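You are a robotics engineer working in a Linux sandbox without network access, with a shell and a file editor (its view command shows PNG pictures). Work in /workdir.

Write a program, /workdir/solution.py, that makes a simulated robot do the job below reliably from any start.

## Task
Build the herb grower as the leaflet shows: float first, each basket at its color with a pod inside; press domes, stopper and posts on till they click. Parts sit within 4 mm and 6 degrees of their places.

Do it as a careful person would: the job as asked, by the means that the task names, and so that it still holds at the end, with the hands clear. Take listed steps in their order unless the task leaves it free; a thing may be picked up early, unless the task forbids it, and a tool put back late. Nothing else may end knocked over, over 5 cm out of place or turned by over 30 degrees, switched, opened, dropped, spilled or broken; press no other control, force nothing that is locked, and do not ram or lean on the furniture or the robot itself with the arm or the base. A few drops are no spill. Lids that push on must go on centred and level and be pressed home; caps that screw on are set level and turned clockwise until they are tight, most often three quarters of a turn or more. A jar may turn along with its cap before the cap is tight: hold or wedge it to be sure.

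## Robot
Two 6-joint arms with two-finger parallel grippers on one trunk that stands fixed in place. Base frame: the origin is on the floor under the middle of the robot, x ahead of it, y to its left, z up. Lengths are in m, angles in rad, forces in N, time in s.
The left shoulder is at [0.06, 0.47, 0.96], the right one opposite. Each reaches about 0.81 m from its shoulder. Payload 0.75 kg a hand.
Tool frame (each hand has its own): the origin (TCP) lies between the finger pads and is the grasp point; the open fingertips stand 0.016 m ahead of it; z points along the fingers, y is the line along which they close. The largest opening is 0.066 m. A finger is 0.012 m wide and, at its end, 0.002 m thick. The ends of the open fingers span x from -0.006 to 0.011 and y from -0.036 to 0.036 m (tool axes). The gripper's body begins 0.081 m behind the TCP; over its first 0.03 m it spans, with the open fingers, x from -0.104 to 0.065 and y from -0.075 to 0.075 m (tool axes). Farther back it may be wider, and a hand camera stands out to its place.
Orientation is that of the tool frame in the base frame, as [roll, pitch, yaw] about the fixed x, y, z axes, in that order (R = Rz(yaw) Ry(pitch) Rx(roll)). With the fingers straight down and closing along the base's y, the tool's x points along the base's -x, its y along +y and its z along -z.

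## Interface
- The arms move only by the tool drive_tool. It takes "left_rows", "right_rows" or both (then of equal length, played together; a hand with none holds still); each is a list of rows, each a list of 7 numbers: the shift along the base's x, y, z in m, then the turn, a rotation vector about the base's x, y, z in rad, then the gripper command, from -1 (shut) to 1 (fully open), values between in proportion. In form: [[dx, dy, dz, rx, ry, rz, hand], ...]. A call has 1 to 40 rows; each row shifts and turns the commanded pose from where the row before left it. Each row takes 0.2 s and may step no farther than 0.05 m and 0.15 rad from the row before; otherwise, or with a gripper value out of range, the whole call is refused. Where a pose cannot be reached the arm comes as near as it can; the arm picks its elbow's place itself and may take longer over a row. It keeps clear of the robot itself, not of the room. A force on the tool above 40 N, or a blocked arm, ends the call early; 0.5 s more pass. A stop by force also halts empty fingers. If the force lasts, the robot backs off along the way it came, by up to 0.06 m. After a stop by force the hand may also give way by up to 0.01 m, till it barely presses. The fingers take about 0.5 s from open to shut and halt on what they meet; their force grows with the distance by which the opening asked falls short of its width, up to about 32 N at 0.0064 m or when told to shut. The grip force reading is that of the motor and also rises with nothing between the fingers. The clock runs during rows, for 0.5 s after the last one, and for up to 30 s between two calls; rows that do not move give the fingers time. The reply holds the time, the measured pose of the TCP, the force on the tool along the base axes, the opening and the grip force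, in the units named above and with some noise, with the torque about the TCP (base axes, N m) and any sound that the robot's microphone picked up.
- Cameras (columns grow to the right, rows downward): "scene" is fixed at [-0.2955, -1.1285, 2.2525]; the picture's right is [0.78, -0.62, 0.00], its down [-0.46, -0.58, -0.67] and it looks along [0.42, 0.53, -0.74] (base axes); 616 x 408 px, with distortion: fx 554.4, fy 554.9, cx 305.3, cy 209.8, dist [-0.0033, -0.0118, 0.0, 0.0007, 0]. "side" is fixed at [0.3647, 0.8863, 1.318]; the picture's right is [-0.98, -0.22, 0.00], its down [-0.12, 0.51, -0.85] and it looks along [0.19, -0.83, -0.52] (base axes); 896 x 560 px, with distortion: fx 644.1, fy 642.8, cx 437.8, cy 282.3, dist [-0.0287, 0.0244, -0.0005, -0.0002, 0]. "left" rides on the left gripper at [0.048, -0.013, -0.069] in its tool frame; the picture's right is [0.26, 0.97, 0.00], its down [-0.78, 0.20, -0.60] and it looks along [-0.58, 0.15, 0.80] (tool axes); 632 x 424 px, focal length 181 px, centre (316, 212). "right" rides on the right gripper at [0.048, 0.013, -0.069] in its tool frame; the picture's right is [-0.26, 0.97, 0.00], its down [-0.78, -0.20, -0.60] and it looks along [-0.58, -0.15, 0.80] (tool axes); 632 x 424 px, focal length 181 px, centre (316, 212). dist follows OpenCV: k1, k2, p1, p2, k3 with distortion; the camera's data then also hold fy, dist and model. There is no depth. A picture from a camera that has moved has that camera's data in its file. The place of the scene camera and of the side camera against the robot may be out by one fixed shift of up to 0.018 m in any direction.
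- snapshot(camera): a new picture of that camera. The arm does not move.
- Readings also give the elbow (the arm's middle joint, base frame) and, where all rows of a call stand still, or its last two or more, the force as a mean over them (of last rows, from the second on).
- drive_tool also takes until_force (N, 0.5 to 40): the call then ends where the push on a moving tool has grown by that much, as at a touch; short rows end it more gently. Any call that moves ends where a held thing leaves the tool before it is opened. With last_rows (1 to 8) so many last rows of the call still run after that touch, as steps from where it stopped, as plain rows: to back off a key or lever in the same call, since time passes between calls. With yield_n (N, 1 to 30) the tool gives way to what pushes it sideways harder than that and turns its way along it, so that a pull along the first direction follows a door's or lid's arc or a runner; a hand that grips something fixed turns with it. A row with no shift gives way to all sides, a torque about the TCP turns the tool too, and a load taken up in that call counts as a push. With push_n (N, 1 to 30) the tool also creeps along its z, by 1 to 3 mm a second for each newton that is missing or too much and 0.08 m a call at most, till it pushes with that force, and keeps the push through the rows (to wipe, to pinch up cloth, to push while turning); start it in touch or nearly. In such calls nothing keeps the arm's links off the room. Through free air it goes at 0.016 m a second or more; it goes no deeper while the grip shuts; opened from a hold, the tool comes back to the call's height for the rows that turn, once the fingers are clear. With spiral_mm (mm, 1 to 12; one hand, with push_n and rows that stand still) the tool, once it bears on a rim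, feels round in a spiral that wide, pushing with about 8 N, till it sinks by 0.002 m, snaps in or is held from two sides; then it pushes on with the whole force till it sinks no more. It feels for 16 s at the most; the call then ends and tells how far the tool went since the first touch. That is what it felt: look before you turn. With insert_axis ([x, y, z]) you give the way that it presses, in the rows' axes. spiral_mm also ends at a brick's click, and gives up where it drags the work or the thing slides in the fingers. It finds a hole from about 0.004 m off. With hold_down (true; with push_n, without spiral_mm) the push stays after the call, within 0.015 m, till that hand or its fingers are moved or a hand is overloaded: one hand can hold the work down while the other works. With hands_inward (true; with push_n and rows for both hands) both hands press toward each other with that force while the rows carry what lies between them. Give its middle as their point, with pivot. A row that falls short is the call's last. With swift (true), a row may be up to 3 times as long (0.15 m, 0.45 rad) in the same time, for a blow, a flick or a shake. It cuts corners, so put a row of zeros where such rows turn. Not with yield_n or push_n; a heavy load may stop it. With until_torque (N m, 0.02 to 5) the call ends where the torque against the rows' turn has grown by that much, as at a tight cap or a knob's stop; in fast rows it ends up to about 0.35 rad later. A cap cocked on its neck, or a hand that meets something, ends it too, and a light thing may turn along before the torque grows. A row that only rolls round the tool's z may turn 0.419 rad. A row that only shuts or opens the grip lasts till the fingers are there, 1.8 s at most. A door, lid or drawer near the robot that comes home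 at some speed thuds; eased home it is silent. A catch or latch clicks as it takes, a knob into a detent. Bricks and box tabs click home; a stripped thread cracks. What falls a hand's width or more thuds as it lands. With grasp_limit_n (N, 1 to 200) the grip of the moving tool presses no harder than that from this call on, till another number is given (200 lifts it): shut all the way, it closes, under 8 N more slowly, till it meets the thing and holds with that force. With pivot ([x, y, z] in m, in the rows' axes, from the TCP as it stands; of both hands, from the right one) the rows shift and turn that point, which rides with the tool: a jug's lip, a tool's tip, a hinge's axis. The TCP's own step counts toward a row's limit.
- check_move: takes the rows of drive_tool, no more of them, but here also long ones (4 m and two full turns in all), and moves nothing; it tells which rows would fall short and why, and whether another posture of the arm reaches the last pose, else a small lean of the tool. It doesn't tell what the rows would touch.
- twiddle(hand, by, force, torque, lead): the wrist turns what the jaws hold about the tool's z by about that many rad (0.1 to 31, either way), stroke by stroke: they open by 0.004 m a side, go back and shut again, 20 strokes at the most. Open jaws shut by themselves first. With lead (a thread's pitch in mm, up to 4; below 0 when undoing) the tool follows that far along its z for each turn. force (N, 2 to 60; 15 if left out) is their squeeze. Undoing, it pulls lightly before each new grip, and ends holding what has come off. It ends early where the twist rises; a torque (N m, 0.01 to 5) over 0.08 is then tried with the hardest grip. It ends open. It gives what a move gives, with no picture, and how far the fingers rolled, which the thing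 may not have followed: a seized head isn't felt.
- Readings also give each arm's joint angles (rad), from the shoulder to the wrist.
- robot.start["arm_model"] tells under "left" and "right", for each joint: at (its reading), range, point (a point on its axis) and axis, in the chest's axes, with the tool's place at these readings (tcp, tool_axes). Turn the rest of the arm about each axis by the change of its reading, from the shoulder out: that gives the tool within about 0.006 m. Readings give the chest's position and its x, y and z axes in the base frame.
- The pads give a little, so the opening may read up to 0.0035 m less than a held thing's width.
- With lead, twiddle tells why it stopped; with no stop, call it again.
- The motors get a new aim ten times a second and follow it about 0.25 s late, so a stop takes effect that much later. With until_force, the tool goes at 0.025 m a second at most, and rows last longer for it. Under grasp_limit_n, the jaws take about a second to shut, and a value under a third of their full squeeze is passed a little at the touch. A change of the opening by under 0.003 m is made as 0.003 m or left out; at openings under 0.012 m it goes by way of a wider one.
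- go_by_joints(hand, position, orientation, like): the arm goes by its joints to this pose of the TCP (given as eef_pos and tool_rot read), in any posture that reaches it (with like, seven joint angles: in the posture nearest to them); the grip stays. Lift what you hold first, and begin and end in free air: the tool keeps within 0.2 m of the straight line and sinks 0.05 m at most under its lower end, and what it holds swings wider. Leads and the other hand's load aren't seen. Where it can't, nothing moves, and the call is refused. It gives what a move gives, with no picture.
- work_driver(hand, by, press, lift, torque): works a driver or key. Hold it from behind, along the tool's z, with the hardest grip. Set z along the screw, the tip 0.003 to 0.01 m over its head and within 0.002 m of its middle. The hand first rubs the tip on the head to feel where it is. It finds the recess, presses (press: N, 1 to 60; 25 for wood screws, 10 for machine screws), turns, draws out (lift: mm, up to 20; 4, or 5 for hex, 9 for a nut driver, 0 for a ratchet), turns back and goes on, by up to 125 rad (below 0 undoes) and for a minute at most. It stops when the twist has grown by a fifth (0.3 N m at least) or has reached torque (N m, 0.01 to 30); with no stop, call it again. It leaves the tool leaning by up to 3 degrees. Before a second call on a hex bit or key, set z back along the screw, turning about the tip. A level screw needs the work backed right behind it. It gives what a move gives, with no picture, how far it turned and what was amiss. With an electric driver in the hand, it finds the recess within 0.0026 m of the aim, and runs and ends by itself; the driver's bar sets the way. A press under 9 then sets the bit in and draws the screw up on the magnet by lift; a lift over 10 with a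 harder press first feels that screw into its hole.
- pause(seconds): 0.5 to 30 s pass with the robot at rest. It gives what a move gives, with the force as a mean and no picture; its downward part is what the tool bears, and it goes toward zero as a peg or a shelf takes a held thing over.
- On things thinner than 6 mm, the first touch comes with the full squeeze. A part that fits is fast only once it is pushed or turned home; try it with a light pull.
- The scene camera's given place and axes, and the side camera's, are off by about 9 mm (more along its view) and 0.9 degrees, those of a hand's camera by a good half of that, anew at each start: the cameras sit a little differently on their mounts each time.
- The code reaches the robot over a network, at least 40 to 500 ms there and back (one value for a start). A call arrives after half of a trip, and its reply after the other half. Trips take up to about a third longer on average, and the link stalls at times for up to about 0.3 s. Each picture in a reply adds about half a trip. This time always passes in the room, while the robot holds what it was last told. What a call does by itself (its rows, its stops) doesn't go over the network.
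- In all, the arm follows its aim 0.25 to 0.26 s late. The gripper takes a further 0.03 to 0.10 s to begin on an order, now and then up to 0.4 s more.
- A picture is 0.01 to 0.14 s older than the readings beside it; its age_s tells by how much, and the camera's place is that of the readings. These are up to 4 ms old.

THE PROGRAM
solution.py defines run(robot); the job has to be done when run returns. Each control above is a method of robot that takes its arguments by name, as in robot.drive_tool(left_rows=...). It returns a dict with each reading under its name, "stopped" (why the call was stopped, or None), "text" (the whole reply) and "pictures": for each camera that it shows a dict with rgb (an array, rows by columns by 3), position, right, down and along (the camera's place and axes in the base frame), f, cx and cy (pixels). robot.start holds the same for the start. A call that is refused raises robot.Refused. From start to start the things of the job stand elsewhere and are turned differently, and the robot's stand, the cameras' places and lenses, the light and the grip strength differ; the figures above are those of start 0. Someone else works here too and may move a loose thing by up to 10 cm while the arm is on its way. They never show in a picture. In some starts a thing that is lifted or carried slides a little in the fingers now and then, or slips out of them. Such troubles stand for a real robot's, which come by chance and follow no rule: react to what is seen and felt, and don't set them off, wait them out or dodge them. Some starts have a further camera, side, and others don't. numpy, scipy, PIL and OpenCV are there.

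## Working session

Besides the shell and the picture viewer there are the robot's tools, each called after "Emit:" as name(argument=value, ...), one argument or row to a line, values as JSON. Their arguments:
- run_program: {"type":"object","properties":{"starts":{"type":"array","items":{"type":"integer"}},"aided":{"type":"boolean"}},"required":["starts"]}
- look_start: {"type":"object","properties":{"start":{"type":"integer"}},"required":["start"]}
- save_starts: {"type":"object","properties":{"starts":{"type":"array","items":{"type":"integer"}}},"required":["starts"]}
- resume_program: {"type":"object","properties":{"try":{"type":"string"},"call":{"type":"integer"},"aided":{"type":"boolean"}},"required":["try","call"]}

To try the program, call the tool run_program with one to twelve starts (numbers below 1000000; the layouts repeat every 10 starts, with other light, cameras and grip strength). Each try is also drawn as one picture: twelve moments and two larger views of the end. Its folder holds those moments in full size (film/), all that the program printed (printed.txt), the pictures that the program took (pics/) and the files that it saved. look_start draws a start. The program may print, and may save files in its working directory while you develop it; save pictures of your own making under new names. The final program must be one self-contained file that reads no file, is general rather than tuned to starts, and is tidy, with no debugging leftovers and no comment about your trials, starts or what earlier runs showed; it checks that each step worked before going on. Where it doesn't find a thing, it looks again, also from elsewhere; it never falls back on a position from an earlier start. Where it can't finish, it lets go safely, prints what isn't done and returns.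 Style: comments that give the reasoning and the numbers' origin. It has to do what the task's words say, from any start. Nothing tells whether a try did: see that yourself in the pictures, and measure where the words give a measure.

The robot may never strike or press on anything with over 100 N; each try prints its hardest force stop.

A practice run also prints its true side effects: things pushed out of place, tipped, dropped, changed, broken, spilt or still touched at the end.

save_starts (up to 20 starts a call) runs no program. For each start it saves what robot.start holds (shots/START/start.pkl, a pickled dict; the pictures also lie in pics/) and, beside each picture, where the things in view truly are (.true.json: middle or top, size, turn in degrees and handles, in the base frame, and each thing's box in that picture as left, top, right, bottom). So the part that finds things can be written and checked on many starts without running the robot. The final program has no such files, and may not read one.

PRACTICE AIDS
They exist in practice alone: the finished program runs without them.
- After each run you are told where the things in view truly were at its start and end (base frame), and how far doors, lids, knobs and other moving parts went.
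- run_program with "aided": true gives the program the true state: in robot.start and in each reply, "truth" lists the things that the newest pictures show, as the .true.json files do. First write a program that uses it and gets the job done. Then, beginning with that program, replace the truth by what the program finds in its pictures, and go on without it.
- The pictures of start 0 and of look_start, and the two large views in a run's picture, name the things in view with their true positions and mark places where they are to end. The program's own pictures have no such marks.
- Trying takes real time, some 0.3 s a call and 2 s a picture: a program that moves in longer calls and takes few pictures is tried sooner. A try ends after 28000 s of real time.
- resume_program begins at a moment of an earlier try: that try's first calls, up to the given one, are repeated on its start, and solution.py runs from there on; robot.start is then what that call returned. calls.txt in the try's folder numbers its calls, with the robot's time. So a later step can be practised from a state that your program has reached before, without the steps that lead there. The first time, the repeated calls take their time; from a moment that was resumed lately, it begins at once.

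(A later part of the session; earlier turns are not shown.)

```bash
cd /workdir && cat src/i_hands.py
```

```text
# ---------------------------------------------------------------- handling

# Where a small part is tried in turn, in mm beside the measured seat: along the camera's line of
# sight, where pictures tell least, and across it. Aim and move together scatter by about 1 mm.
ASIDE = [(0, 0), (0, 0), (1.5, 0), (-1.5, 0), (0, 1.5), (0, -1.5), (0, 0)]
FIRM = np.arange(6, 40, 5)      # N; push fits take 5 to 45, and the robot stops itself at 40


class Seat:
    """Where a part belongs: a point (mm) of the things that bear it. On its way the part first meets them
    at the height depth; it is in if it stops less than slack above its place. A part that fingers cannot
    follow is let go above its place and slides the rest."""

    def __init__(self, name, bases, point, depth, slack, clicks=False, slides=0):
        self.name, self.bases, self.point = name, bases, np.array(point) * MM
        self.depth, self.slack, self.clicks, self.slides = depth * MM, slack * MM, clicks, slides * MM

    @property
    def pose(self):
        points = [place(base.pose, self.point) for base in self.bases]
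        along = points[-1] - points[0] if len(points) > 1 else self.bases[0].pose[:3, 0]
        return pose(np.mean(points, 0), turn(2, np.arctan2(along[1], along[0])))

    @property
    def release(self):
        return shifted(self.pose, self.slides * UP)

    def holds(self, thing):
        """Whether the part, as last measured, is in. A long part that is not rides up with one side."""
        off, shape = thing.middle - place(self.pose, thing.shape.middle), thing.shape
        if norm(off) < 0.03: say('seated?', thing.name, off * 1000, lean_of(thing.pose) / DEG, thing.pose[2, :2] * np.ptp(shape.box, axis=0)[:2] * 1000)  #dev
        level = lean_of(thing.pose) < 8 * DEG if shape.round else np.abs(thing.pose[2, :2]) @ np.ptp(shape.box, axis=0)[:2] < self.slack
        highest = self.slack * (0.7 if shape.round and not self.clicks else 1)
        return level and not thing.askew and norm(off[:2]) < 5 * MM and -8 * MM < off[2] < highest


def squared(hold):
    """A round thing's pose in the tool frame after the pads have centred it and turned it square to them."""
    axis = hold[:3, 2]
    pinched = hold[:3, 3] + axis * ((PADS - hold[:3, 3]) @ axis)
    return pose(pinched * [1, 0, 1], spin(np.cross(axis, unit(axis * [1, 0, 1])))) @ pose(-pinched) @ hold


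def aim(arm, goal, near):
    """The tool's pose that puts the held thing at a goal; a round thing keeps the turn it has near there."""
    R = (near @ arm.hold)[:3, :3]
    if arm.held.shape.round:
        goal = pose(goal[:3, 3], spin(np.cross(R[:, 2], goal[:3, 2])) @ R)
    return goal @ inverse(arm.hold)


class Hands:
    def __init__(self, room, eyes):
        self.room, self.eyes = room, eyes

    def rise(self, arm, height=LIFT):
        """Straight up, as far as the arm reaches."""
        path = arm.line(shifted(arm.tool, height * UP))
        path = path[np.cumprod(arm.slack(path) > min(0, arm.slack(arm.q)) - 0.04) > 0]
        return arm.follow(path, pace=0.012, free=False) if len(path) else None

    def take(self, thing, move):
        """Checks from above that the thing is still there, goes down and shuts the fingers on it."""
        arm, grasp = move.arm, move.grasp
        self.eyes.use(arm)
        arm.grip = 2 * grasp.opening / FULL_OPENING - 1
        self.room.travel(arm, shifted(move.tool, LIFT * UP))
        planned, view, thing.views = thing.pose, arm.look(), []
        share = self.eyes.confirm(thing, [view], *((1, 0.8, 0.4) if thing.shape is POST else (2, 0.8) if thing.shape.round else (1, 0.3)))
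        note('hover', view, [thing], self.room)  #dev
        if share is not None and share <= max(0, usual(thing) - 0.06 * thing.doubts):
            thing.doubts += 1
            raise Trouble(f"the {thing.name} is not where it was")
        loose = thing.shape.round and 30 * DEG < lean_of(thing.pose) < 150 * DEG or not grasp.width
        move.tool = target = thing.pose @ inverse(planned) @ move.tool
        arm.settle(shifted(target, min(LIFT, (thing.shape.radius + thing.middle[2] + 0.018 - target[2, 3])) * UP))
        stop = arm.follow(arm.line(target), pace=0.01, free=False)
        # Near the end of its reach any call, the one that shuts the fingers too, may shift the hand by millimetres.
        for within in np.array([1.8, 2, 2.2, 2.5, 3, 3.5]) * MM:
            say('down', gap(arm.tool, target) * 1000, 'tilt', np.degrees(np.arccos(-target[2, 2])))  #dev
            if stop or norm(target[:3, 3] - arm.tcp) > 9 * MM:
                break
            if norm(target[:3, 3] - arm.tcp) < within:
                arm.shut(thing.shape.squeeze)
                say('shut', thing.name, arm.opening * 1000, (grasp.width or 0) * 1000, arm.reply[arm.name + '_grip_force'], gap(arm.tool, target) * 1000)  #dev
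                # The pads give by up to 3.5 mm.
                wider = arm.opening - (grasp.width or min(arm.opening, 2 * thing.shape.box[1, 0]))
                if arm.opening < 2 * MM or wider < -5 * MM:
                    break
                if wider < 3 * MM and (loose or -1 * MM - within < arm.tcp[2] - target[2, 3] < within + 2.7 * MM):
                    hold = inverse(arm.tool) @ thing.pose
                    return squared(hold) if thing.shape.round else hold
                if loose:                   # it may roll away as the fingers open
                    break
                if wider > 3 * MM:          # the fingertips have caught a flange or shoulder just below
                    target = shifted(target, 2 * MM * UP)
                arm.set_opening(grasp.opening)
            stop = arm.follow(arm.line(target), pace=0.004, free=False)
        arm.set_opening(grasp.opening)
        self.rise(arm)
        raise Trouble(f"the fingers did not close well on the {thing.name}")

    def pick(self, thing, move):
        """Takes and lifts a thing. A short part that was found tipped, or that sits oddly in the fingers,
        may be askew by more than pictures show."""
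        arm, shape, tipped = move.arm, thing.shape, 6 * DEG < lean_of(thing.pose) < 60 * DEG
        arm.hold = arm.first_hold = self.take(thing, move)
        arm.held, arm.took = thing, move
        self.rise(arm)
        _, share = self.look_at_hand(arm)
        if shape is POST or not shape.round:
            arm.first_hold = arm.hold
        elif not thing.rested:
            thing.askew |= tipped or arm.opening > (move.grasp.width or 0) + 1 * MM or share < usual(thing) + 0.03
        say('picked', thing.name, 'askew', thing.askew, tipped, (arm.opening - (move.grasp.width or 0)) * 1000, share)  #dev

    def look_at_hand(self, arm):
        """A picture of the held thing, and the share of its edges that fit there."""
        if arm.opening < 2 * MM:
            raise Trouble(f"the {arm.held.name} has slipped out")
        view = arm.look()
        share = self.eyes.in_hand(arm, view)
        note('held', view, [arm.held], self.room)  #dev
        return view, share

    def let_go(self, arm):
        arm.ease()
        thing, arm.held = arm.held, None
        arm.set_opening(max(arm.took.grasp.opening, arm.opening + 8 * MM))
        self.rise(arm)
        return thing

    def drag(self, trough, move, goal):
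        arm = move.arm
        hold = self.take(trough, move)
        arm.follow(arm.line(goal @ inverse(trough.pose) @ arm.tool), pace=0.006, free=False)
        dragged = arm.tool @ hold
        self.eyes.put(trough, pose([*dragged[:2, 3], trough.pose[2, 3]], turn(2, heading_of(dragged))))
        arm.set_opening(move.grasp.opening)
        self.rise(arm)

    def sink(self, arm, target, heights, short):
        """Lowers the tool to one height over the target after the other, till it stays behind: it has
        touched then, with about 0.7 N for each millimetre. short tells how high it still is."""
        for height in heights:
            # Near full reach a single move may fall short by chance, so an early touch has to be felt twice.
            for _ in range(2 if height > 0 else 1):
                stop = arm.follow(arm.line(shifted(target, height * UP)), pace=0.004, free=False)
                say('lower', height * 1000, short() * 1000, gap(target, arm.tool) * 1000, arm.reply[arm.name + '_wrist_force'])  #dev
                if stop:
                    return
                if short() < height + (3.5 if height > 0 else 2) * MM:
                    break
            else:
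                return

    def set_down(self, arm, tool, hold):
        """Puts the held thing where that tool pose and hold would have it, to be taken anew."""
        goal = tool @ hold
        self.room.travel(arm, shifted(tool, (0.03 if arm.held.shape.round else LIFT) * UP))
        self.look_at_hand(arm)
        target = aim(arm, goal, tool)
        if arm.slack(arm.ik(target)) < -0.03:       # it has swung too far in the fingers to be righted here
            target = tool
        arm.settle(shifted(target, 0.022 * UP), tries=1)
        self.sink(arm, target, np.array([3, -2.5, -6, -10]) * MM, lambda: arm.tcp[2] - target[2, 3])
        say('set down', gap(target, arm.tool) * 1000, goal[:3, 3] * 1000)  #dev
        thing = self.let_go(arm)
        thing.askew, thing.rested = False, True
        thing.pose = shifted(goal, (thing.pose[:3, 3] - goal[:3, 3]) * [1, 1, 0])
        view = arm.look()
        if self.eyes.confirm(thing, [view], 2.5, 1) and lean_of(goal) < 1 * DEG:
            thing.views = [view]
        note('set down', view, [thing], self.room)  #dev

    def put_back(self, arm):
        self.set_down(arm, arm.took.tool, inverse(arm.took.grasp.pose))

    def put_away(self, arm):
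        """Frees the hand in any case: if the part cannot go back, it goes down where it is."""
        try:
            self.put_back(arm)
        except Trouble:
            if arm.opening > 2 * MM:
                height = carry(arm.held.pose, arm.held.shape.skin)[:, 2].min() - self.room.table
                target = shifted(arm.tool, -height * UP)
                self.sink(arm, target, np.arange(height, -0.01, -0.008), lambda: arm.tcp[2] - target[2, 3])
            self.let_go(arm)

    def vantage(self, arm, tool, seat, earlier):
        """A pose near the seat from which the held thing and the fingers hide little of it, and which
        differs from the earlier ones."""
        shifts = np.array([r * turn(2, heading)[:, 0] + (seat.depth + height) * UP for r, height in (
            (0.02, 0.02), (0.04, 0.02), (0.07, 0.03), (0.1, 0.06)) for heading in HEADINGS[::2]] + [(seat.depth + 0.02) * UP])
        T = shifted(tool, shifts)
        score = (100 * np.minimum(self.room.clearance(arm, arm.ik(T), arm.opening, loaded=True) - 0.01, 0)
                 + 100 * np.minimum(arm.slack(arm.ik(T)), 0) - 8 * norm(shifts[:, :2]))
        entry, near = seat.release[:3, 3] + seat.depth * UP, 0.02 if arm.held.shape.round else 0.15
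        for k in np.flatnonzero(score > score.max() - 3):
            shown = sum((1 / (1 + (norm(self.room.in_sight(arm, T[k], base) - entry) / near) ** 4)).sum()
                        for base in (seat.bases if arm.held.shape is not LAMP else [self.eyes.anchor]))
            score[k] += np.log(1 + shown) - 0.4 * sum(norm(T[k, :3, 3] - view.tool[:3, 3]) < 0.02 for view in earlier)
        return T[score.argmax()]

    def line_up(self, arm, seat):
        """Measures the held thing and its seat in one picture, so that the camera's errors drop out."""
        view, _ = self.look_at_hand(arm)
        self.eyes.follow_work([view])
        for base in seat.bases:
            if base is not self.eyes.anchor and arm.held.shape.round:
                self.eyes.confirm(base, [view], 1.2, 0.5)
        note('line up', view, [arm.held, self.eyes.anchor] + seat.bases, self.room)  #dev
        return view

    def insert(self, move, seat):
        """Lowers the held part into its seat. If it lands on the rim, it is lifted and tried a little aside."""
        arm, tool, views = move.arm, move.tool, []
        thing, clicks = arm.held, arm.clicks
        for aside in ASIDE[:{DECK: 1, LAMP: 2}.get(thing.shape)]:         # a miss loosens the hold on a long part
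            self.room.travel(arm, self.vantage(arm, tool, seat, views))
            views.append(self.line_up(arm, seat))
            tool = aim(arm, seat.release, tool)
            across = unit(tool[:3, 1] * [1, 1, 0])
            target = shifted(tool, (aside[0] * np.cross(across, UP) + aside[1] * across) * MM)
            above = shifted(target, (seat.depth + 6 * MM) * UP)
            self.room.travel(arm, above)
            arm.settle(above, within=0.7 * MM)
            say('above', aside, gap(target, arm.tool) * 1000, 'tilt', np.degrees(np.arccos(-target[2, 2])))  #dev
            if self.lower(arm, target, seat) or arm.clicks > clicks:
                break
            self.rise(arm, max(5 * MM, above[2, 3] + 5 * MM - arm.tcp[2]))
        else:
            # Either the part or its seat is not where it seems, so both are measured anew.
            thing.askew = thing.shape is not POST
            for base in seat.bases + [self.eyes.anchor]:
                base.views = []
            raise Trouble(f"the {thing.name} does not go in")
        if thing.shape is LAMP:
            # The posts have 3 mm of play at their tops, so the bar is drawn over the middle of the deck.
            arm.follow(arm.line(shifted(arm.tool, (self.eyes.anchor.middle - thing.middle) * [1, 1, 0])), pace=0.004, free=False)
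            for post in seat.bases:
                post.pose = pose(post.pose[:3, 3])
        self.let_go(arm)
        thing.pose, thing.clicked, thing.rested = seat.pose, arm.clicks > clicks, False
        if seat.clicks:
            self.room.work.append(thing)
        else:
            self.eyes.measure(thing, arm)

    def lower(self, arm, target, seat):
        """Whether the part went in."""
        shape, goal = arm.held.shape, target @ arm.hold
        # A long part that catches with one end tips, so both ends count.
        ends = np.array([[-1, 0, 0], [1, 0, 0]]) * shape.box[1, 0] * (not shape.round)

        def short():
            return (carry(arm.tool @ arm.hold, ends) - carry(goal, ends))[:, 2].max()

        first = seat.depth - 6 * MM
        heights = np.linspace(first, -3 * MM, int((first + 3 * MM) / (10 * MM)) + 2)
        self.sink(arm, target, [first, 0] if seat.slides else [*heights, -6 * MM], short)
        # A deck that rides on its 6 mm lip hardly shows it; higher up it has met the float's stem, which only gives way.
        for low, high, radius in {DECK: [(-9, 7.5, 4), (2, 7.5, 4)], LAMP: [(seat.slack / MM, 25, 5)] * 4}.get(shape, []):
            if low < short() / MM < high:
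                self.rub(arm, target, radius * MM)
                self.sink(arm, target, [-4 * MM], short)
        if not shape.round and self.look_at_hand(arm)[1] < 0.7 and shape is DECK:
            return False                    # it has twisted in the fingers; otherwise 0.9 of its edges show
        # Through the grip alone a part takes 0.45 of the squeeze; then the fingers just slide.
        if seat.clicks and short() < seat.slack + 2 * MM:
            self.bear(arm, arm.hold[:3, 3], np.arange(4.5, 0.45 * shape.squeeze, 4.5))
        say('short', short() * 1000, gap(target, arm.tool) * 1000)  #dev
        skidded = seat.clicks and norm(gap(target, arm.tool)[:2]) > 6 * MM
        return short() < seat.slack and not skidded

    def rub(self, arm, target, radius):
        """Slides a long part round in a widening spiral, so that one side after the other drops in. The joints
        are so soft that their commands must also run ahead by the part's friction, 1.2 N under a push of 1.4 N."""
        phase = np.linspace(0, 1, 73)[1:]
        size = np.minimum(0.3 + phase, 6 * (1 - phase)).clip(0, 1)
        way = size[:, None] * turn(2, 6 * np.pi * phase)[:, :, 0]
        wag = 0.8 * DEG * size * np.sin(10 * np.pi * phase)
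        q = arm.ik(nudged(shifted(target, (arm.tcp[2] - target[2, 3] - 2 * MM) * UP), np.c_[radius * way, wag[:, None] * UP]))
        arm.follow(q + arm.give(q, 1.2 * way - 1.4 * UP), pace=0.004, free=False)
        say('rub', gap(target, arm.tool) * 1000)  #dev

    def bear(self, arm, at, forces):
        """Presses harder and harder till it clicks."""
        over, clicks = arm.tool, arm.clicks
        for force in forces:
            stop = arm.press(over, force, at)
            say('press', force, gap(over, arm.tool) * 1000, arm.reply[arm.name + '_wrist_force'], arm.opening * 1000)  #dev
            if stop or arm.clicks > clicks or norm(arm.tcp - over[:3, 3]) > 12 * MM:
                break
        arm.ease()

    def poke(self, thing, seat, move):
        """Presses with shut fingers on a part that has not clicked. Returns whether it sat well enough for that."""
        arm, planned = move.arm, thing.pose
        self.eyes.use(arm)
        arm.grip = -1.0
        self.room.travel(arm, shifted(move.tool, 0.035 * UP))
        view = arm.look()
        self.eyes.follow_work([view])
        note('push', view, [thing, self.eyes.anchor], self.room)  #dev
        target = thing.pose @ inverse(planned) @ move.tool
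        arm.settle(shifted(target, (seat.depth + 4 * MM) * UP))
        self.sink(arm, target, np.array([3, -3, -6]) * MM, lambda: arm.tcp[2] - target[2, 3])
        # Higher up it is cocked on the rim, and lower down the fingers have missed it.
        thing.askew = not -4 * MM < arm.tcp[2] - target[2, 3] < 7 * MM
        if not thing.askew:
            self.bear(arm, place(inverse(target) @ thing.pose, thing.shape.height * UP), FIRM)
        say('pushed', thing.name, gap(target, arm.tool) * 1000)  #dev
        self.rise(arm, 0.035)
        return not thing.askew

    def drive_in(self, post, seat, move):
        """Takes a post that has not clicked by its top pin, sets it upright and presses on its shoulder."""
        arm = move.arm
        arm.hold = arm.first_hold = self.take(post, move)
        arm.held, arm.took = post, move
        upright = aim(arm, seat.pose, arm.tool)
        arm.follow(arm.line(shifted(upright, (arm.tcp[2] - upright[2, 3]) * UP)), pace=0.004, free=False)
        self.bear(arm, PADS, FIRM)
        say('pushed', post.name, gap(upright, arm.tool) * 1000)  #dev
        self.let_go(arm)
        post.pose = seat.pose
        return True
```

```bash
cd /workdir && cat src/j_job.py src/b_arm.py
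```

```text
# ---------------------------------------------------------------- the job

COLOURS = ("green", "purple", "yellow", "red")


class Job:
    def __init__(self, robot):
        self.arms = [Arm(robot, "left"), Arm(robot, "right")]
        self.room = Room()
        self.eyes, self.planner = Eyes(self.room, self.arms), Planner(self.room, self.arms)
        self.hands = Hands(self.room, self.eyes)
        self.trough, self.deck = Thing("trough", TROUGH, ["white"]), Thing("deck", DECK, ["bamboo"])
        self.lamp, self.float = Thing("lamp bar", LAMP, ["white"]), Thing("float", FLOAT, ["cork", "orange"])
        self.stopper = Thing("stopper", STOPPER, ["blue"])
        self.baskets = [Thing(f"{colour} basket", BASKET, [colour]) for colour in COLOURS]
        self.pods = [Thing("pod", POD, ["peat"]) for _ in COLOURS]
        self.domes = [Thing("dome", DOME, ["clear"]) for _ in COLOURS]
        self.posts = [Thing("post", POST) for _ in SOCKETS]
        self.trays = [Thing("small tray", SMALL_TRAY, ["grey", "clear"]), Thing("large tray", LARGE_TRAY, ["grey", "clear", "bamboo"])]
        self.leaflet = Thing("leaflet", LEAFLET, ["white"])
        self.left_to_do, self.drags = ["everything"], 0

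    def take_stock(self):
        """Calibrates the arms and finds all things, the large and plain ones first."""
        eyes, room, views = self.eyes, self.room, []
        for arm in self.arms:
            self.hands.rise(arm, max(1.04 - arm.tcp[2], 0.005))
        kinds = [[thing] for thing in (self.leaflet, self.trough, self.deck, self.lamp, *self.baskets, self.float, self.stopper)]
        kinds += [self.pods, self.trays[:1], self.domes, self.trays[1:], self.posts]
        for _ in range(3):
            views += eyes.survey()
            calibrate(self.arms, views)
            for k, alike in enumerate(kinds):
                if k == 0 or alike and alike[0].shape is DOME:
                    for arm in self.arms:
                        arm.paints = paints_of([view for view in views if view.arm is arm], self.trays[0])
                kinds[k] = alike and eyes.locate(alike, self.places_for(alike, views), views)
            if not any(kinds):
                break
        else:
            raise Trouble("these are nowhere to be seen: " + ", ".join(thing.name for alike in kinds for thing in alike))
        room.table, room.work = np.mean([tray.pose[2, 3] for tray in self.trays]), [self.trough]
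        # The lamp bar looks the same either way round; it is taken to lie as the deck beside it does.
        if self.lamp.pose[:3, 0] @ self.deck.pose[:3, 0] < 0:
            self.lamp.pose = self.lamp.pose @ pose(R=turn(2, np.pi))
        order = eyes.label_colours(self.deck, views, COLOURS)
        self.baskets = [self.baskets[COLOURS.index(colour)] for colour in order]
        note('stock', views[-1], [], room)  #dev

    def places_for(self, alike, views):
        """The large tray is mostly covered and the posts have no colour, so what they are next to leads to them."""
        shape, tray = alike[0].shape, self.trays[1]
        if shape is LEAFLET:
            return leaflet_guesses(views, self.room.table)
        if shape is POST:
            return [] if tray.pose is None else [tray.pose @ pose(np.array([*socket, 8]) * MM) for socket in SOCKETS]
        if shape is LARGE_TRAY:
            return [] if self.deck.pose is None else [self.deck.pose @ pose([0, -0.062, -0.020])]
        return self.eyes.candidates(alike[0], views, *WORK_PLACE, len(alike) + 2)

    def stages(self):
        """The leaflet's steps: for each seat the parts that fit it."""
        trough, deck = [self.trough], [self.deck]
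        ears = [Seat("post", trough, (x, 0, EAR_TOP - POST_PIN), POST_PIN, 10, clicks=True) for x in (-EAR_X, EAR_X)]
        return [[(Seat("float", trough, (*STEM_HOLE, FLOOR), 34, 7), [self.float])],
                [(Seat("deck", trough, (0, 0, RIM), 28, 4), deck)],
                [(Seat(basket.name, deck, (*hole, PLATE - FLANGE), FLANGE, 6), [basket])
                 for basket, hole in zip(self.baskets, BASKET_HOLES)],
                [(Seat(f"pod in the {basket.name}", [basket], (0, 0, 3), 33, 7, slides=22), self.pods) for basket in self.baskets],
                [(Seat(f"dome on the {basket.name}", [basket], (0, 0, COLLAR), 12, 7.5, clicks=True), self.domes)
                 for basket in self.baskets],
                [(Seat("stopper", deck, (*FILL_HOLE, PLATE - PLUG), PLUG, 5.5, clicks=True), [self.stopper])],
                [(ear, self.posts) for ear in ears],
                [(Seat("lamp bar", self.posts, (0, 0, POST_SHOULDER), 16.5, 5.5), [self.lamp])]]

    def nearest_arm(self, thing):
        return min(self.arms, key=lambda arm: norm(arm.shoulder - thing.middle) + 0.3 * norm(arm.tcp - thing.middle))

    def place_trough(self):
        """Drags the trough nearer if the deck, a post or the lamp bar would hardly reach it."""
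        pin = EAR_TOP - POST_PIN
        loads = [(self.deck, (0, 0, RIM)), (self.lamp, (0, 0, pin + POST_SHOULDER))]
        loads += [(post, (x, 0, pin)) for post, x in zip(self.posts, (-EAR_X, EAR_X))]
        while not self.trough.views:
            self.eyes.inspect(self.trough, self.nearest_arm(self.trough))
            goal = self.planner.better_place(self.trough, [(thing, pose(np.array(point) * MM)) for thing, point in loads])
            if goal is not None and self.drags < 4:
                self.drags, self.trough.views = self.drags + 1, []
                self.hands.drag(self.trough, self.planner.wall_pinch(self.trough, goal), goal)

    def recover(self, thing):
        """After a mishap the part is looked at anew, and also for whether it has left the hand."""
        thing.views = []
        for arm in self.arms:
            if arm.held:
                arm.ease()
                if arm.opening < 2 * MM:
                    arm.held, thing.askew, thing.rested = None, False, False
                    thing.pose = thing.shape.resting(thing.middle * [1, 1, 0] + self.room.table * UP)
                    self.hands.rise(arm, 0.03)

    def advance(self, thing, seat):
        """One step of the part's way to its seat."""
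        holder = next((arm for arm in self.arms if arm.held is thing), None)
        anchor = self.eyes.anchor
        if holder and not anchor.views and not thing.shape.round:
            self.hands.put_back(holder)         # a long part hides too much to search with it in hand
        elif not anchor.views and anchor is self.trough and not holder:
            self.place_trough()
        elif not anchor.views:
            self.eyes.inspect(anchor, holder or self.nearest_arm(anchor))
        elif holder:
            try:
                move = self.planner.next_move(thing, seat.release)
            except Trouble:
                self.hands.put_back(holder)
                raise
            say('place', thing.name, move.arm.name, move.last, move.cost)  #dev
            self.hands.insert(move, seat) if move.last else self.hands.set_down(holder, move.tool, holder.hold)
        elif not thing.views:
            self.eyes.inspect(thing, self.nearest_arm(thing))
        elif seat.holds(thing):
            self.room.work.append(thing)
        else:
            move = self.planner.pick(thing, seat.release)
            say('pick', thing.name, move.arm.name, move.cost)  #dev
            # A long part will hide its seat, so that is measured first.
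            unseen = [base for base in seat.bases if move.last and not thing.shape.round and not base.seen_by(move.arm)]
            if unseen:
                (self.eyes.inspect if unseen[0] is anchor else self.eyes.measure)(unseen[0], move.arm)
            elif not thing.seen_by(move.arm):
                self.eyes.inspect(thing, move.arm)
            else:
                self.hands.pick(thing, move)

    def secure(self, thing, seat):
        """Presses on a part till it clicks. One that sits well and has stood three hard presses is in."""
        if not self.eyes.anchor.views:
            self.eyes.inspect(self.eyes.anchor, self.nearest_arm(thing))
        move, clicks = self.planner.pushing(thing), [arm.clicks for arm in self.arms]
        if thing.shape is POST:
            self.eyes.measure(thing, move.arm)
            pressed = bool(thing.views) and self.hands.drive_in(thing, seat, self.planner.pushing(thing))
        else:
            pressed = self.hands.poke(thing, seat, move)
        thing.clicked, thing.presses = clicks != [arm.clicks for arm in self.arms], thing.presses + pressed
        if thing.clicked:
            thing.askew = False
        elif pressed and thing.presses >= 3:
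            print(f"The {seat.name} sits in its place, but no click was heard.")
        else:
            self.room.work.remove(thing)
            raise Trouble(f"the {thing.name} does not click")

    def mount(self, thing, seat):
        steps = iter(range(80))
        for patience in reversed(range(10)):
            try:
                while thing not in self.room.work:
                    if next(steps, None) is None:
                        raise Trouble(f"the {thing.name} does not get to its place")
                    self.advance(thing, seat)
                if seat.clicks and not thing.clicked:
                    self.secure(thing, seat)
                return
            except Trouble as trouble:
                say('TROUBLE', trouble)  #dev
                self.recover(thing)
                if not patience:
                    raise

    def build(self):
        self.take_stock()
        stages = self.stages()
        stages = [stages[k] for k in globals().get('ONLY', range(8))]  #dev
        self.left_to_do = [seat.name for stage in stages for seat, _ in stage]
        for stage in stages:
            while stage:
                # Standing parts go first and near ones before far ones: that makes room round the others.
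                seat, thing = min(((seat, thing) for seat, parts in stage for thing in parts if thing not in self.room.work),
                                  key=lambda pair: (lean_of(pair[1].pose) > 0.5) + norm(self.nearest_arm(pair[1]).shoulder - pair[1].middle))
                say('=====', seat.name)  #dev
                if thing.shape is LAMP and (self.posts[1].middle - self.posts[0].middle) @ self.trough.pose[:3, 0] < 0:
                    self.posts.reverse()
                self.mount(thing, seat)
                stage[:] = [entry for entry in stage if entry[0] is not seat]
                self.left_to_do.remove(seat.name)

    def clear_away(self):
        for arm in sorted(self.arms, key=lambda arm: not arm.held):
            try:
                if arm.held:
                    self.hands.put_away(arm)
                self.eyes.park(arm)
            except Trouble as trouble:
                print(f"The {arm.name} hand stays where it is: {trouble}.")


def run(robot):
    robot = Log(robot)  #dev
    job = Job(robot)
    try:
        job.build()
    except Trouble as trouble:
        print(f"Stopped because {trouble}. Not done: {', '.join(job.left_to_do)}.")
    job.clear_away()


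# ---------------------------------------------------------------- the arms

# Link lengths as in robot.start["arm_model"]: upper arm (with its sideways kink), forearm, hand.
UPPER_ARM = np.array([0.0595, 0.0, 0.300])
FOREARM, HAND = 0.300, 0.1997
# The model's joint ranges less a margin. The elbow stays bent and the wrist kinked, because a
# straight one turns a millimetre of command into a large swing of the joints.
JOINT_RANGE = np.array([[-2.0, 2.0], [-1.7, 1.222], [0.50, 2.9], [-1.5, 1.5], [0.22, 2.12], [-2.97, 2.97]])
# The joints are position servos with dry friction. Their stiffness is in N m/rad; the rest is from
# moving them to and fro in free air: the lead (rad) by which a command must run ahead before a joint
# follows, and how that lead and the joint's sag grow with each N m of the arm's own weight.
STIFFNESS = np.array([43.0, 200.0, 230.0, 10.4, 37.0, 10.4])
LEAD = np.array([2.6, 4.3, 7.7, 2.2, 2.8, 3.0]) * 1e-3
LEAD_PER_TORQUE = np.array([0, 1.25, 0, 0, 0, 0]) * 1e-3
SAG_PER_TORQUE = np.array([0, 2.6, 2.0, 7.0, 5.0, 0]) * 1e-3
FULL_OPENING = 0.066


class Arm:
    """One arm. All poses and joint angles that pass in and out of this class are the true ones,
    that is the readings corrected by the calibration."""

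    def __init__(self, robot, name):
        self.robot, self.name = robot, name
        self.side = s = 1 if name == "left" else -1
        self.stated_shoulder = np.add(robot.start["arm_model"][name]["point"][1], robot.start["chest position"])
        self.stated_mount = pose([0.04775, -0.01266 * s, -0.06938], Rotation.from_matrix(np.transpose(
            [[0.2561 * s, 0.9666, 0], [-0.7761, 0.2056 * s, -0.5962], [-0.5763, 0.1528 * s, 0.8028]])).as_matrix())
        self.errors = np.zeros(15)              # what the calibration finds; see ARM_ERRORS
        self.picture, self.camera_shifts = robot.start["pictures"][name], []
        self.paints = None                      # the paints as its camera sees them
        self.grip = 1.0
        # The thing in the hand; its pose in the tool frame, by the latest picture and as it was
        # taken; the move that took it.
        self.held, self.hold, self.first_hold, self.took = None, None, None, None
        self.clicks = 0                         # how many have been heard
        self.take_reading(robot.start)
        self.lose_command()

    # -- kinematics

    @property
    def shoulder(self):
        return self.stated_shoulder + self.errors[12:]

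    def links(self, q):
        """Tool pose, and a point on and the direction of each joint's axis."""
        q = np.asarray(q, float)
        s = -self.side              # the left arm is the right one's mirror image
        waist = turn(2, s * q[..., 0])
        upper = waist @ turn(1, q[..., 1])
        fore = upper @ turn(1, q[..., 2])
        rolled = fore @ turn(2, s * q[..., 3])
        hand = rolled @ turn(1, q[..., 4]) @ turn(2, s * q[..., 5])
        elbow = self.shoulder + upper @ UPPER_ARM
        wrist = elbow + FOREARM * fore[..., 2]
        shoulder = np.broadcast_to(self.shoulder, wrist.shape)
        points = np.stack([shoulder, shoulder, elbow, wrist, wrist, wrist], -2)
        axes = np.stack([s * waist[..., 2], waist[..., 1], waist[..., 1],
                         s * fore[..., 2], rolled[..., 1], s * hand[..., 2]], -2)
        return pose(wrist + HAND * hand[..., 2], hand), points, axes

    def fk(self, q):
        return self.links(q)[0]

    def ik(self, T):
        """Joint angles for tool poses, elbow up; beyond reach the elbow comes out straight."""
        s = -self.side
        wrist = T[..., :3, 3] - HAND * T[..., :3, 2] - self.shoulder
        upper, kink = norm(UPPER_ARM), np.arctan2(UPPER_ARM[0], UPPER_ARM[2])
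        bend = np.arccos(np.clip(((wrist ** 2).sum(-1) - upper ** 2 - FOREARM ** 2) / (2 * upper * FOREARM), -1, 1))
        azimuth = np.arctan2(wrist[..., 1], wrist[..., 0])
        lift = (np.arctan2(norm(wrist[..., :2]), wrist[..., 2])
                - np.arctan2(FOREARM * np.sin(bend), upper + FOREARM * np.cos(bend)))
        M = np.swapaxes(turn(2, azimuth) @ turn(1, lift + bend), -1, -2) @ T[..., :3, :3]
        return np.stack([s * azimuth, lift - kink, bend + kink, s * np.arctan2(M[..., 1, 2], M[..., 0, 2]),
                         np.arccos(np.clip(M[..., 2, 2], -1, 1)), s * np.arctan2(M[..., 2, 1], -M[..., 2, 0])], -1)

    def slack(self, q):
        """How far joint angles stay inside their ranges; below 0 they are out of reach."""
        read = q - self.errors[:6]
        return np.minimum(read - JOINT_RANGE[:, 0], JOINT_RANGE[:, 1] - read).min(-1)

    def camera_at(self, read, errors):
        """The hand camera's pose at these joint readings if the arm had these errors."""
        T = self.fk(read + errors[..., :6]) @ nudged(self.stated_mount, errors[..., 6:12])
        return shifted(T, errors[..., 12:] - self.errors[12:])

    def give(self, q, force, at=(0, 0, 0)):
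        """How far the joints yield to a force on a point of the tool frame."""
        T, points, axes = self.links(q)
        return (np.cross(place(T, at)[..., None, :] - points, force[..., None, :]) * axes).sum(-1) / STIFFNESS

    def rest(self, q):
        """How far beyond its command each joint comes to rest, and by how much more or less through friction."""
        T, points, axes = self.links(q)
        elbow, wrist = points[..., 2, :], points[..., 3, :]
        torque = 0
        for joint, middle, weight in ((1, (self.shoulder + elbow) / 2, 7.8), (2, (elbow + wrist) / 2, 7.8),
                                      (5, place(T, [0, 0, -0.11]), 8.8)):
            moment = (np.cross(middle[..., None, :] - points, -weight * UP) * axes).sum(-1)
            torque = torque + moment * (np.arange(6) <= joint)
        load = self.give(q, -self.held.shape.weight * UP) if self.held else 0
        return SAG_PER_TORQUE * torque + load, LEAD + LEAD_PER_TORQUE * np.abs(torque)

    # -- readings

    def take_reading(self, reply):
        self.reply = reply
        # The position reading is finer than the joints', the joints' turn finer than the angles'.
        joints = np.delete(reply[self.name + "_joint angles"], 2)
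        self.read = self.ik(pose(reply[self.name + "_eef_pos"] + self.errors[12:], self.fk(joints)[:3, :3]))
        self.opening = reply[self.name + "_grip_width"]
        if self.held:
            self.held.pose = self.tool @ self.hold

    @property
    def q(self):
        return self.read + self.errors[:6]

    @property
    def tool(self):
        return self.fk(self.q)

    @property
    def tcp(self):
        return self.tool[:3, 3]

    def listen(self, reply):
        self.clicks += bool(re.search("heard:.*(snap|click)", reply["text"]))
        return reply

    def look(self):
        self.picture = picture = self.listen(self.robot.snapshot(camera=self.name))["pictures"][self.name]
        axes = Rotation.from_matrix(np.transpose([picture["right"], picture["down"], picture["along"]])).as_matrix()
        stated = pose(picture["position"], axes) @ inverse(self.stated_mount)
        # The camera's stated place is the freshest reading there is, but for a fixed shift.
        self.camera_shifts.append(stated[:3, 3] - self.reply[self.name + "_eef_pos"])
        return View(self, picture, self.ik(shifted(stated, self.errors[12:] - np.median(self.camera_shifts, 0))))

    def imagine(self, T):
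        """The view from another tool pose, to tell what it would show; its pixels mean nothing."""
        return View(self, self.picture, self.ik(T) - self.errors[:6])

    # -- commands

    def lose_command(self):
        """Rows count from the robot's last command, which it does not tell. At first and after a
        stop it is only known to be near the tool; the next moves show where."""
        self.command = self.read - self.rest(self.read)[0]
        self.command_variance = 20.0            # in units of one move's own scatter, squared
        self.drag = np.zeros(6)                 # which way each joint was last pulled, -1 to 1

    def send(self, commands, grip=None, **options):
        """Plays joint commands, one a row, with a new grip from the second row on. Returns the text
        of what ended the call early, if anything."""
        poses = [self.fk(self.command)]
        for T in self.fk(commands):
            last = poses[-1]
            step = gap(last, T)
            pieces = int(max(norm(step[:3]) / 0.048, norm(step[3:]) / 0.145)) + 1
            poses += [nudged(last, step * k / pieces) for k in range(1, pieces + 1)]
        poses = np.array(poses)
        rows = np.c_[gap(poses[:-1], poses[1:]).round(7), np.full(len(poses) - 1, self.grip)]
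        if grip is not None:
            rows[1:, 6] = self.grip = grip
        self.command = commands[-1]
        for part in np.array_split(rows, (len(rows) + 39) // 40):
            reply = self.listen(self.robot.drive_tool(**{self.name + "_rows": part.tolist()}, **options))
            self.take_reading(reply)
            if reply["stopped"] or "out of reach" in reply["text"]:
                self.lose_command()
                return reply["stopped"] or "out of reach"
        return None

    def paced(self, start, path, pace):
        """A path cut into rows of pace metres, easing in and out."""
        path = np.vstack([start, path])
        steps = gap(self.fk(path[:-1]), self.fk(path[1:]))
        length = np.r_[0, np.cumsum(np.maximum(norm(steps[:, :3]), 0.33 * norm(steps[:, 3:])) + 1e-9)]
        marks = [0.0]
        while marks[-1] < length[-1]:
            done = marks[-1]
            marks.append(done + min(pace, 5 * MM + 1.2 * done, 2 * MM + 0.55 * (length[-1] - done)))
        return np.transpose([np.interp(marks[1:], length, angles) for angles in path.T])

    def follow(self, *paths, pace=0.03, free=True, push=0):
        """Runs along paths of joint angles, each joint's command leading by its friction. In free air
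        the place where the arm comes to rest corrects the idea of where the command lies. push adds
        to the commands, to press."""
        rows = self.q[None]
        for path in paths:
            rows = np.vstack([rows, self.paced(rows[-1], path, pace)])
        rows = rows - self.errors[:6]
        # A joint turns round only for more than 1 mrad, which is about the noise of its reading.
        drags, turning = [], rows[0]
        for row in rows[1:]:
            moved = (np.abs(row - turning) > 1e-3) | ((row - turning) * self.drag > 0) & (np.abs(self.drag) == 1)
            self.drag = np.where(moved, np.sign(row - turning), self.drag)
            turning = np.where(moved, row, turning)
            drags.append(self.drag)
        sag, lead = self.rest(rows[1:])
        commands = rows[1:] - sag + lead * np.array(drags) + push
        start = self.read
        stop = self.send(np.vstack([commands, commands[-1]]))
        if free and not stop:
            # Only a joint that did move tells where its command is; one that stuck only bounds it.
            miss = self.read - rows[-1]
            slid = ((self.read - start) * self.drag > 1.5e-3) | (miss * self.drag < 0)
            beyond = miss - np.clip(miss, lead[-1] * (self.drag - 1), lead[-1] * (self.drag + 1))
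            gain = self.command_variance / (self.command_variance + 1)
            self.command = self.command + gain * np.where(slid, miss, beyond)
            self.command_variance = gain + 0.04
        return stop

    def line(self, target, start=None):
        """Joint angles along the straight way to a tool pose."""
        start = self.tool if start is None else start
        step = gap(start, target)
        count = int(max(norm(step[:3]) / 0.005, norm(step[3:]) / 0.03)) + 1
        return self.ik(nudged(start, step * np.linspace(0, 1, count + 1)[1:, None]))

    def swing(self, q, start=None):
        """Joint angles along the way that turns each joint evenly."""
        start = self.q if start is None else start
        return np.linspace(start, q, int(np.abs(q - start).max() / 0.025) + 2)[1:]

    def settle(self, target, within=1.0 * MM, tries=3):
        """Corrects the last millimetres to a pose in free air. Each move scatters by 0.7 mm."""
        for _ in range(tries):
            miss = gap(self.tool, target)
            if norm(miss[:2]) < within and abs(miss[2]) < 2 * within and norm(miss[3:]) < 12 * within:
                break
            self.follow(self.line(target), pace=0.008)

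    def press(self, over, force, at):
        """Bears down with a force, at a point of the tool frame, keeping over a pose. The joints'
        commands run ahead by just what that force bends them, so that nothing pushes sideways."""
        target = shifted(over, (self.tcp[2] - over[2, 3] - 1.5 * MM) * UP)
        return self.follow(self.line(target), pace=1 * MM, free=False, push=self.give(self.q, -force * UP, at))

    def ease(self, grip=None, **options):
        """Takes the joints' commands back to where friction alone holds the arm still."""
        self.drag = np.zeros(6)
        return self.send(np.tile(self.read - self.rest(self.read)[0], (4, 1)), grip, **options)

    def set_opening(self, width):
        self.ease(float(np.clip(2 * width / FULL_OPENING - 1, -1, 1)))

    def shut(self, force):
        self.ease(-1.0, grasp_limit_n=force)
```

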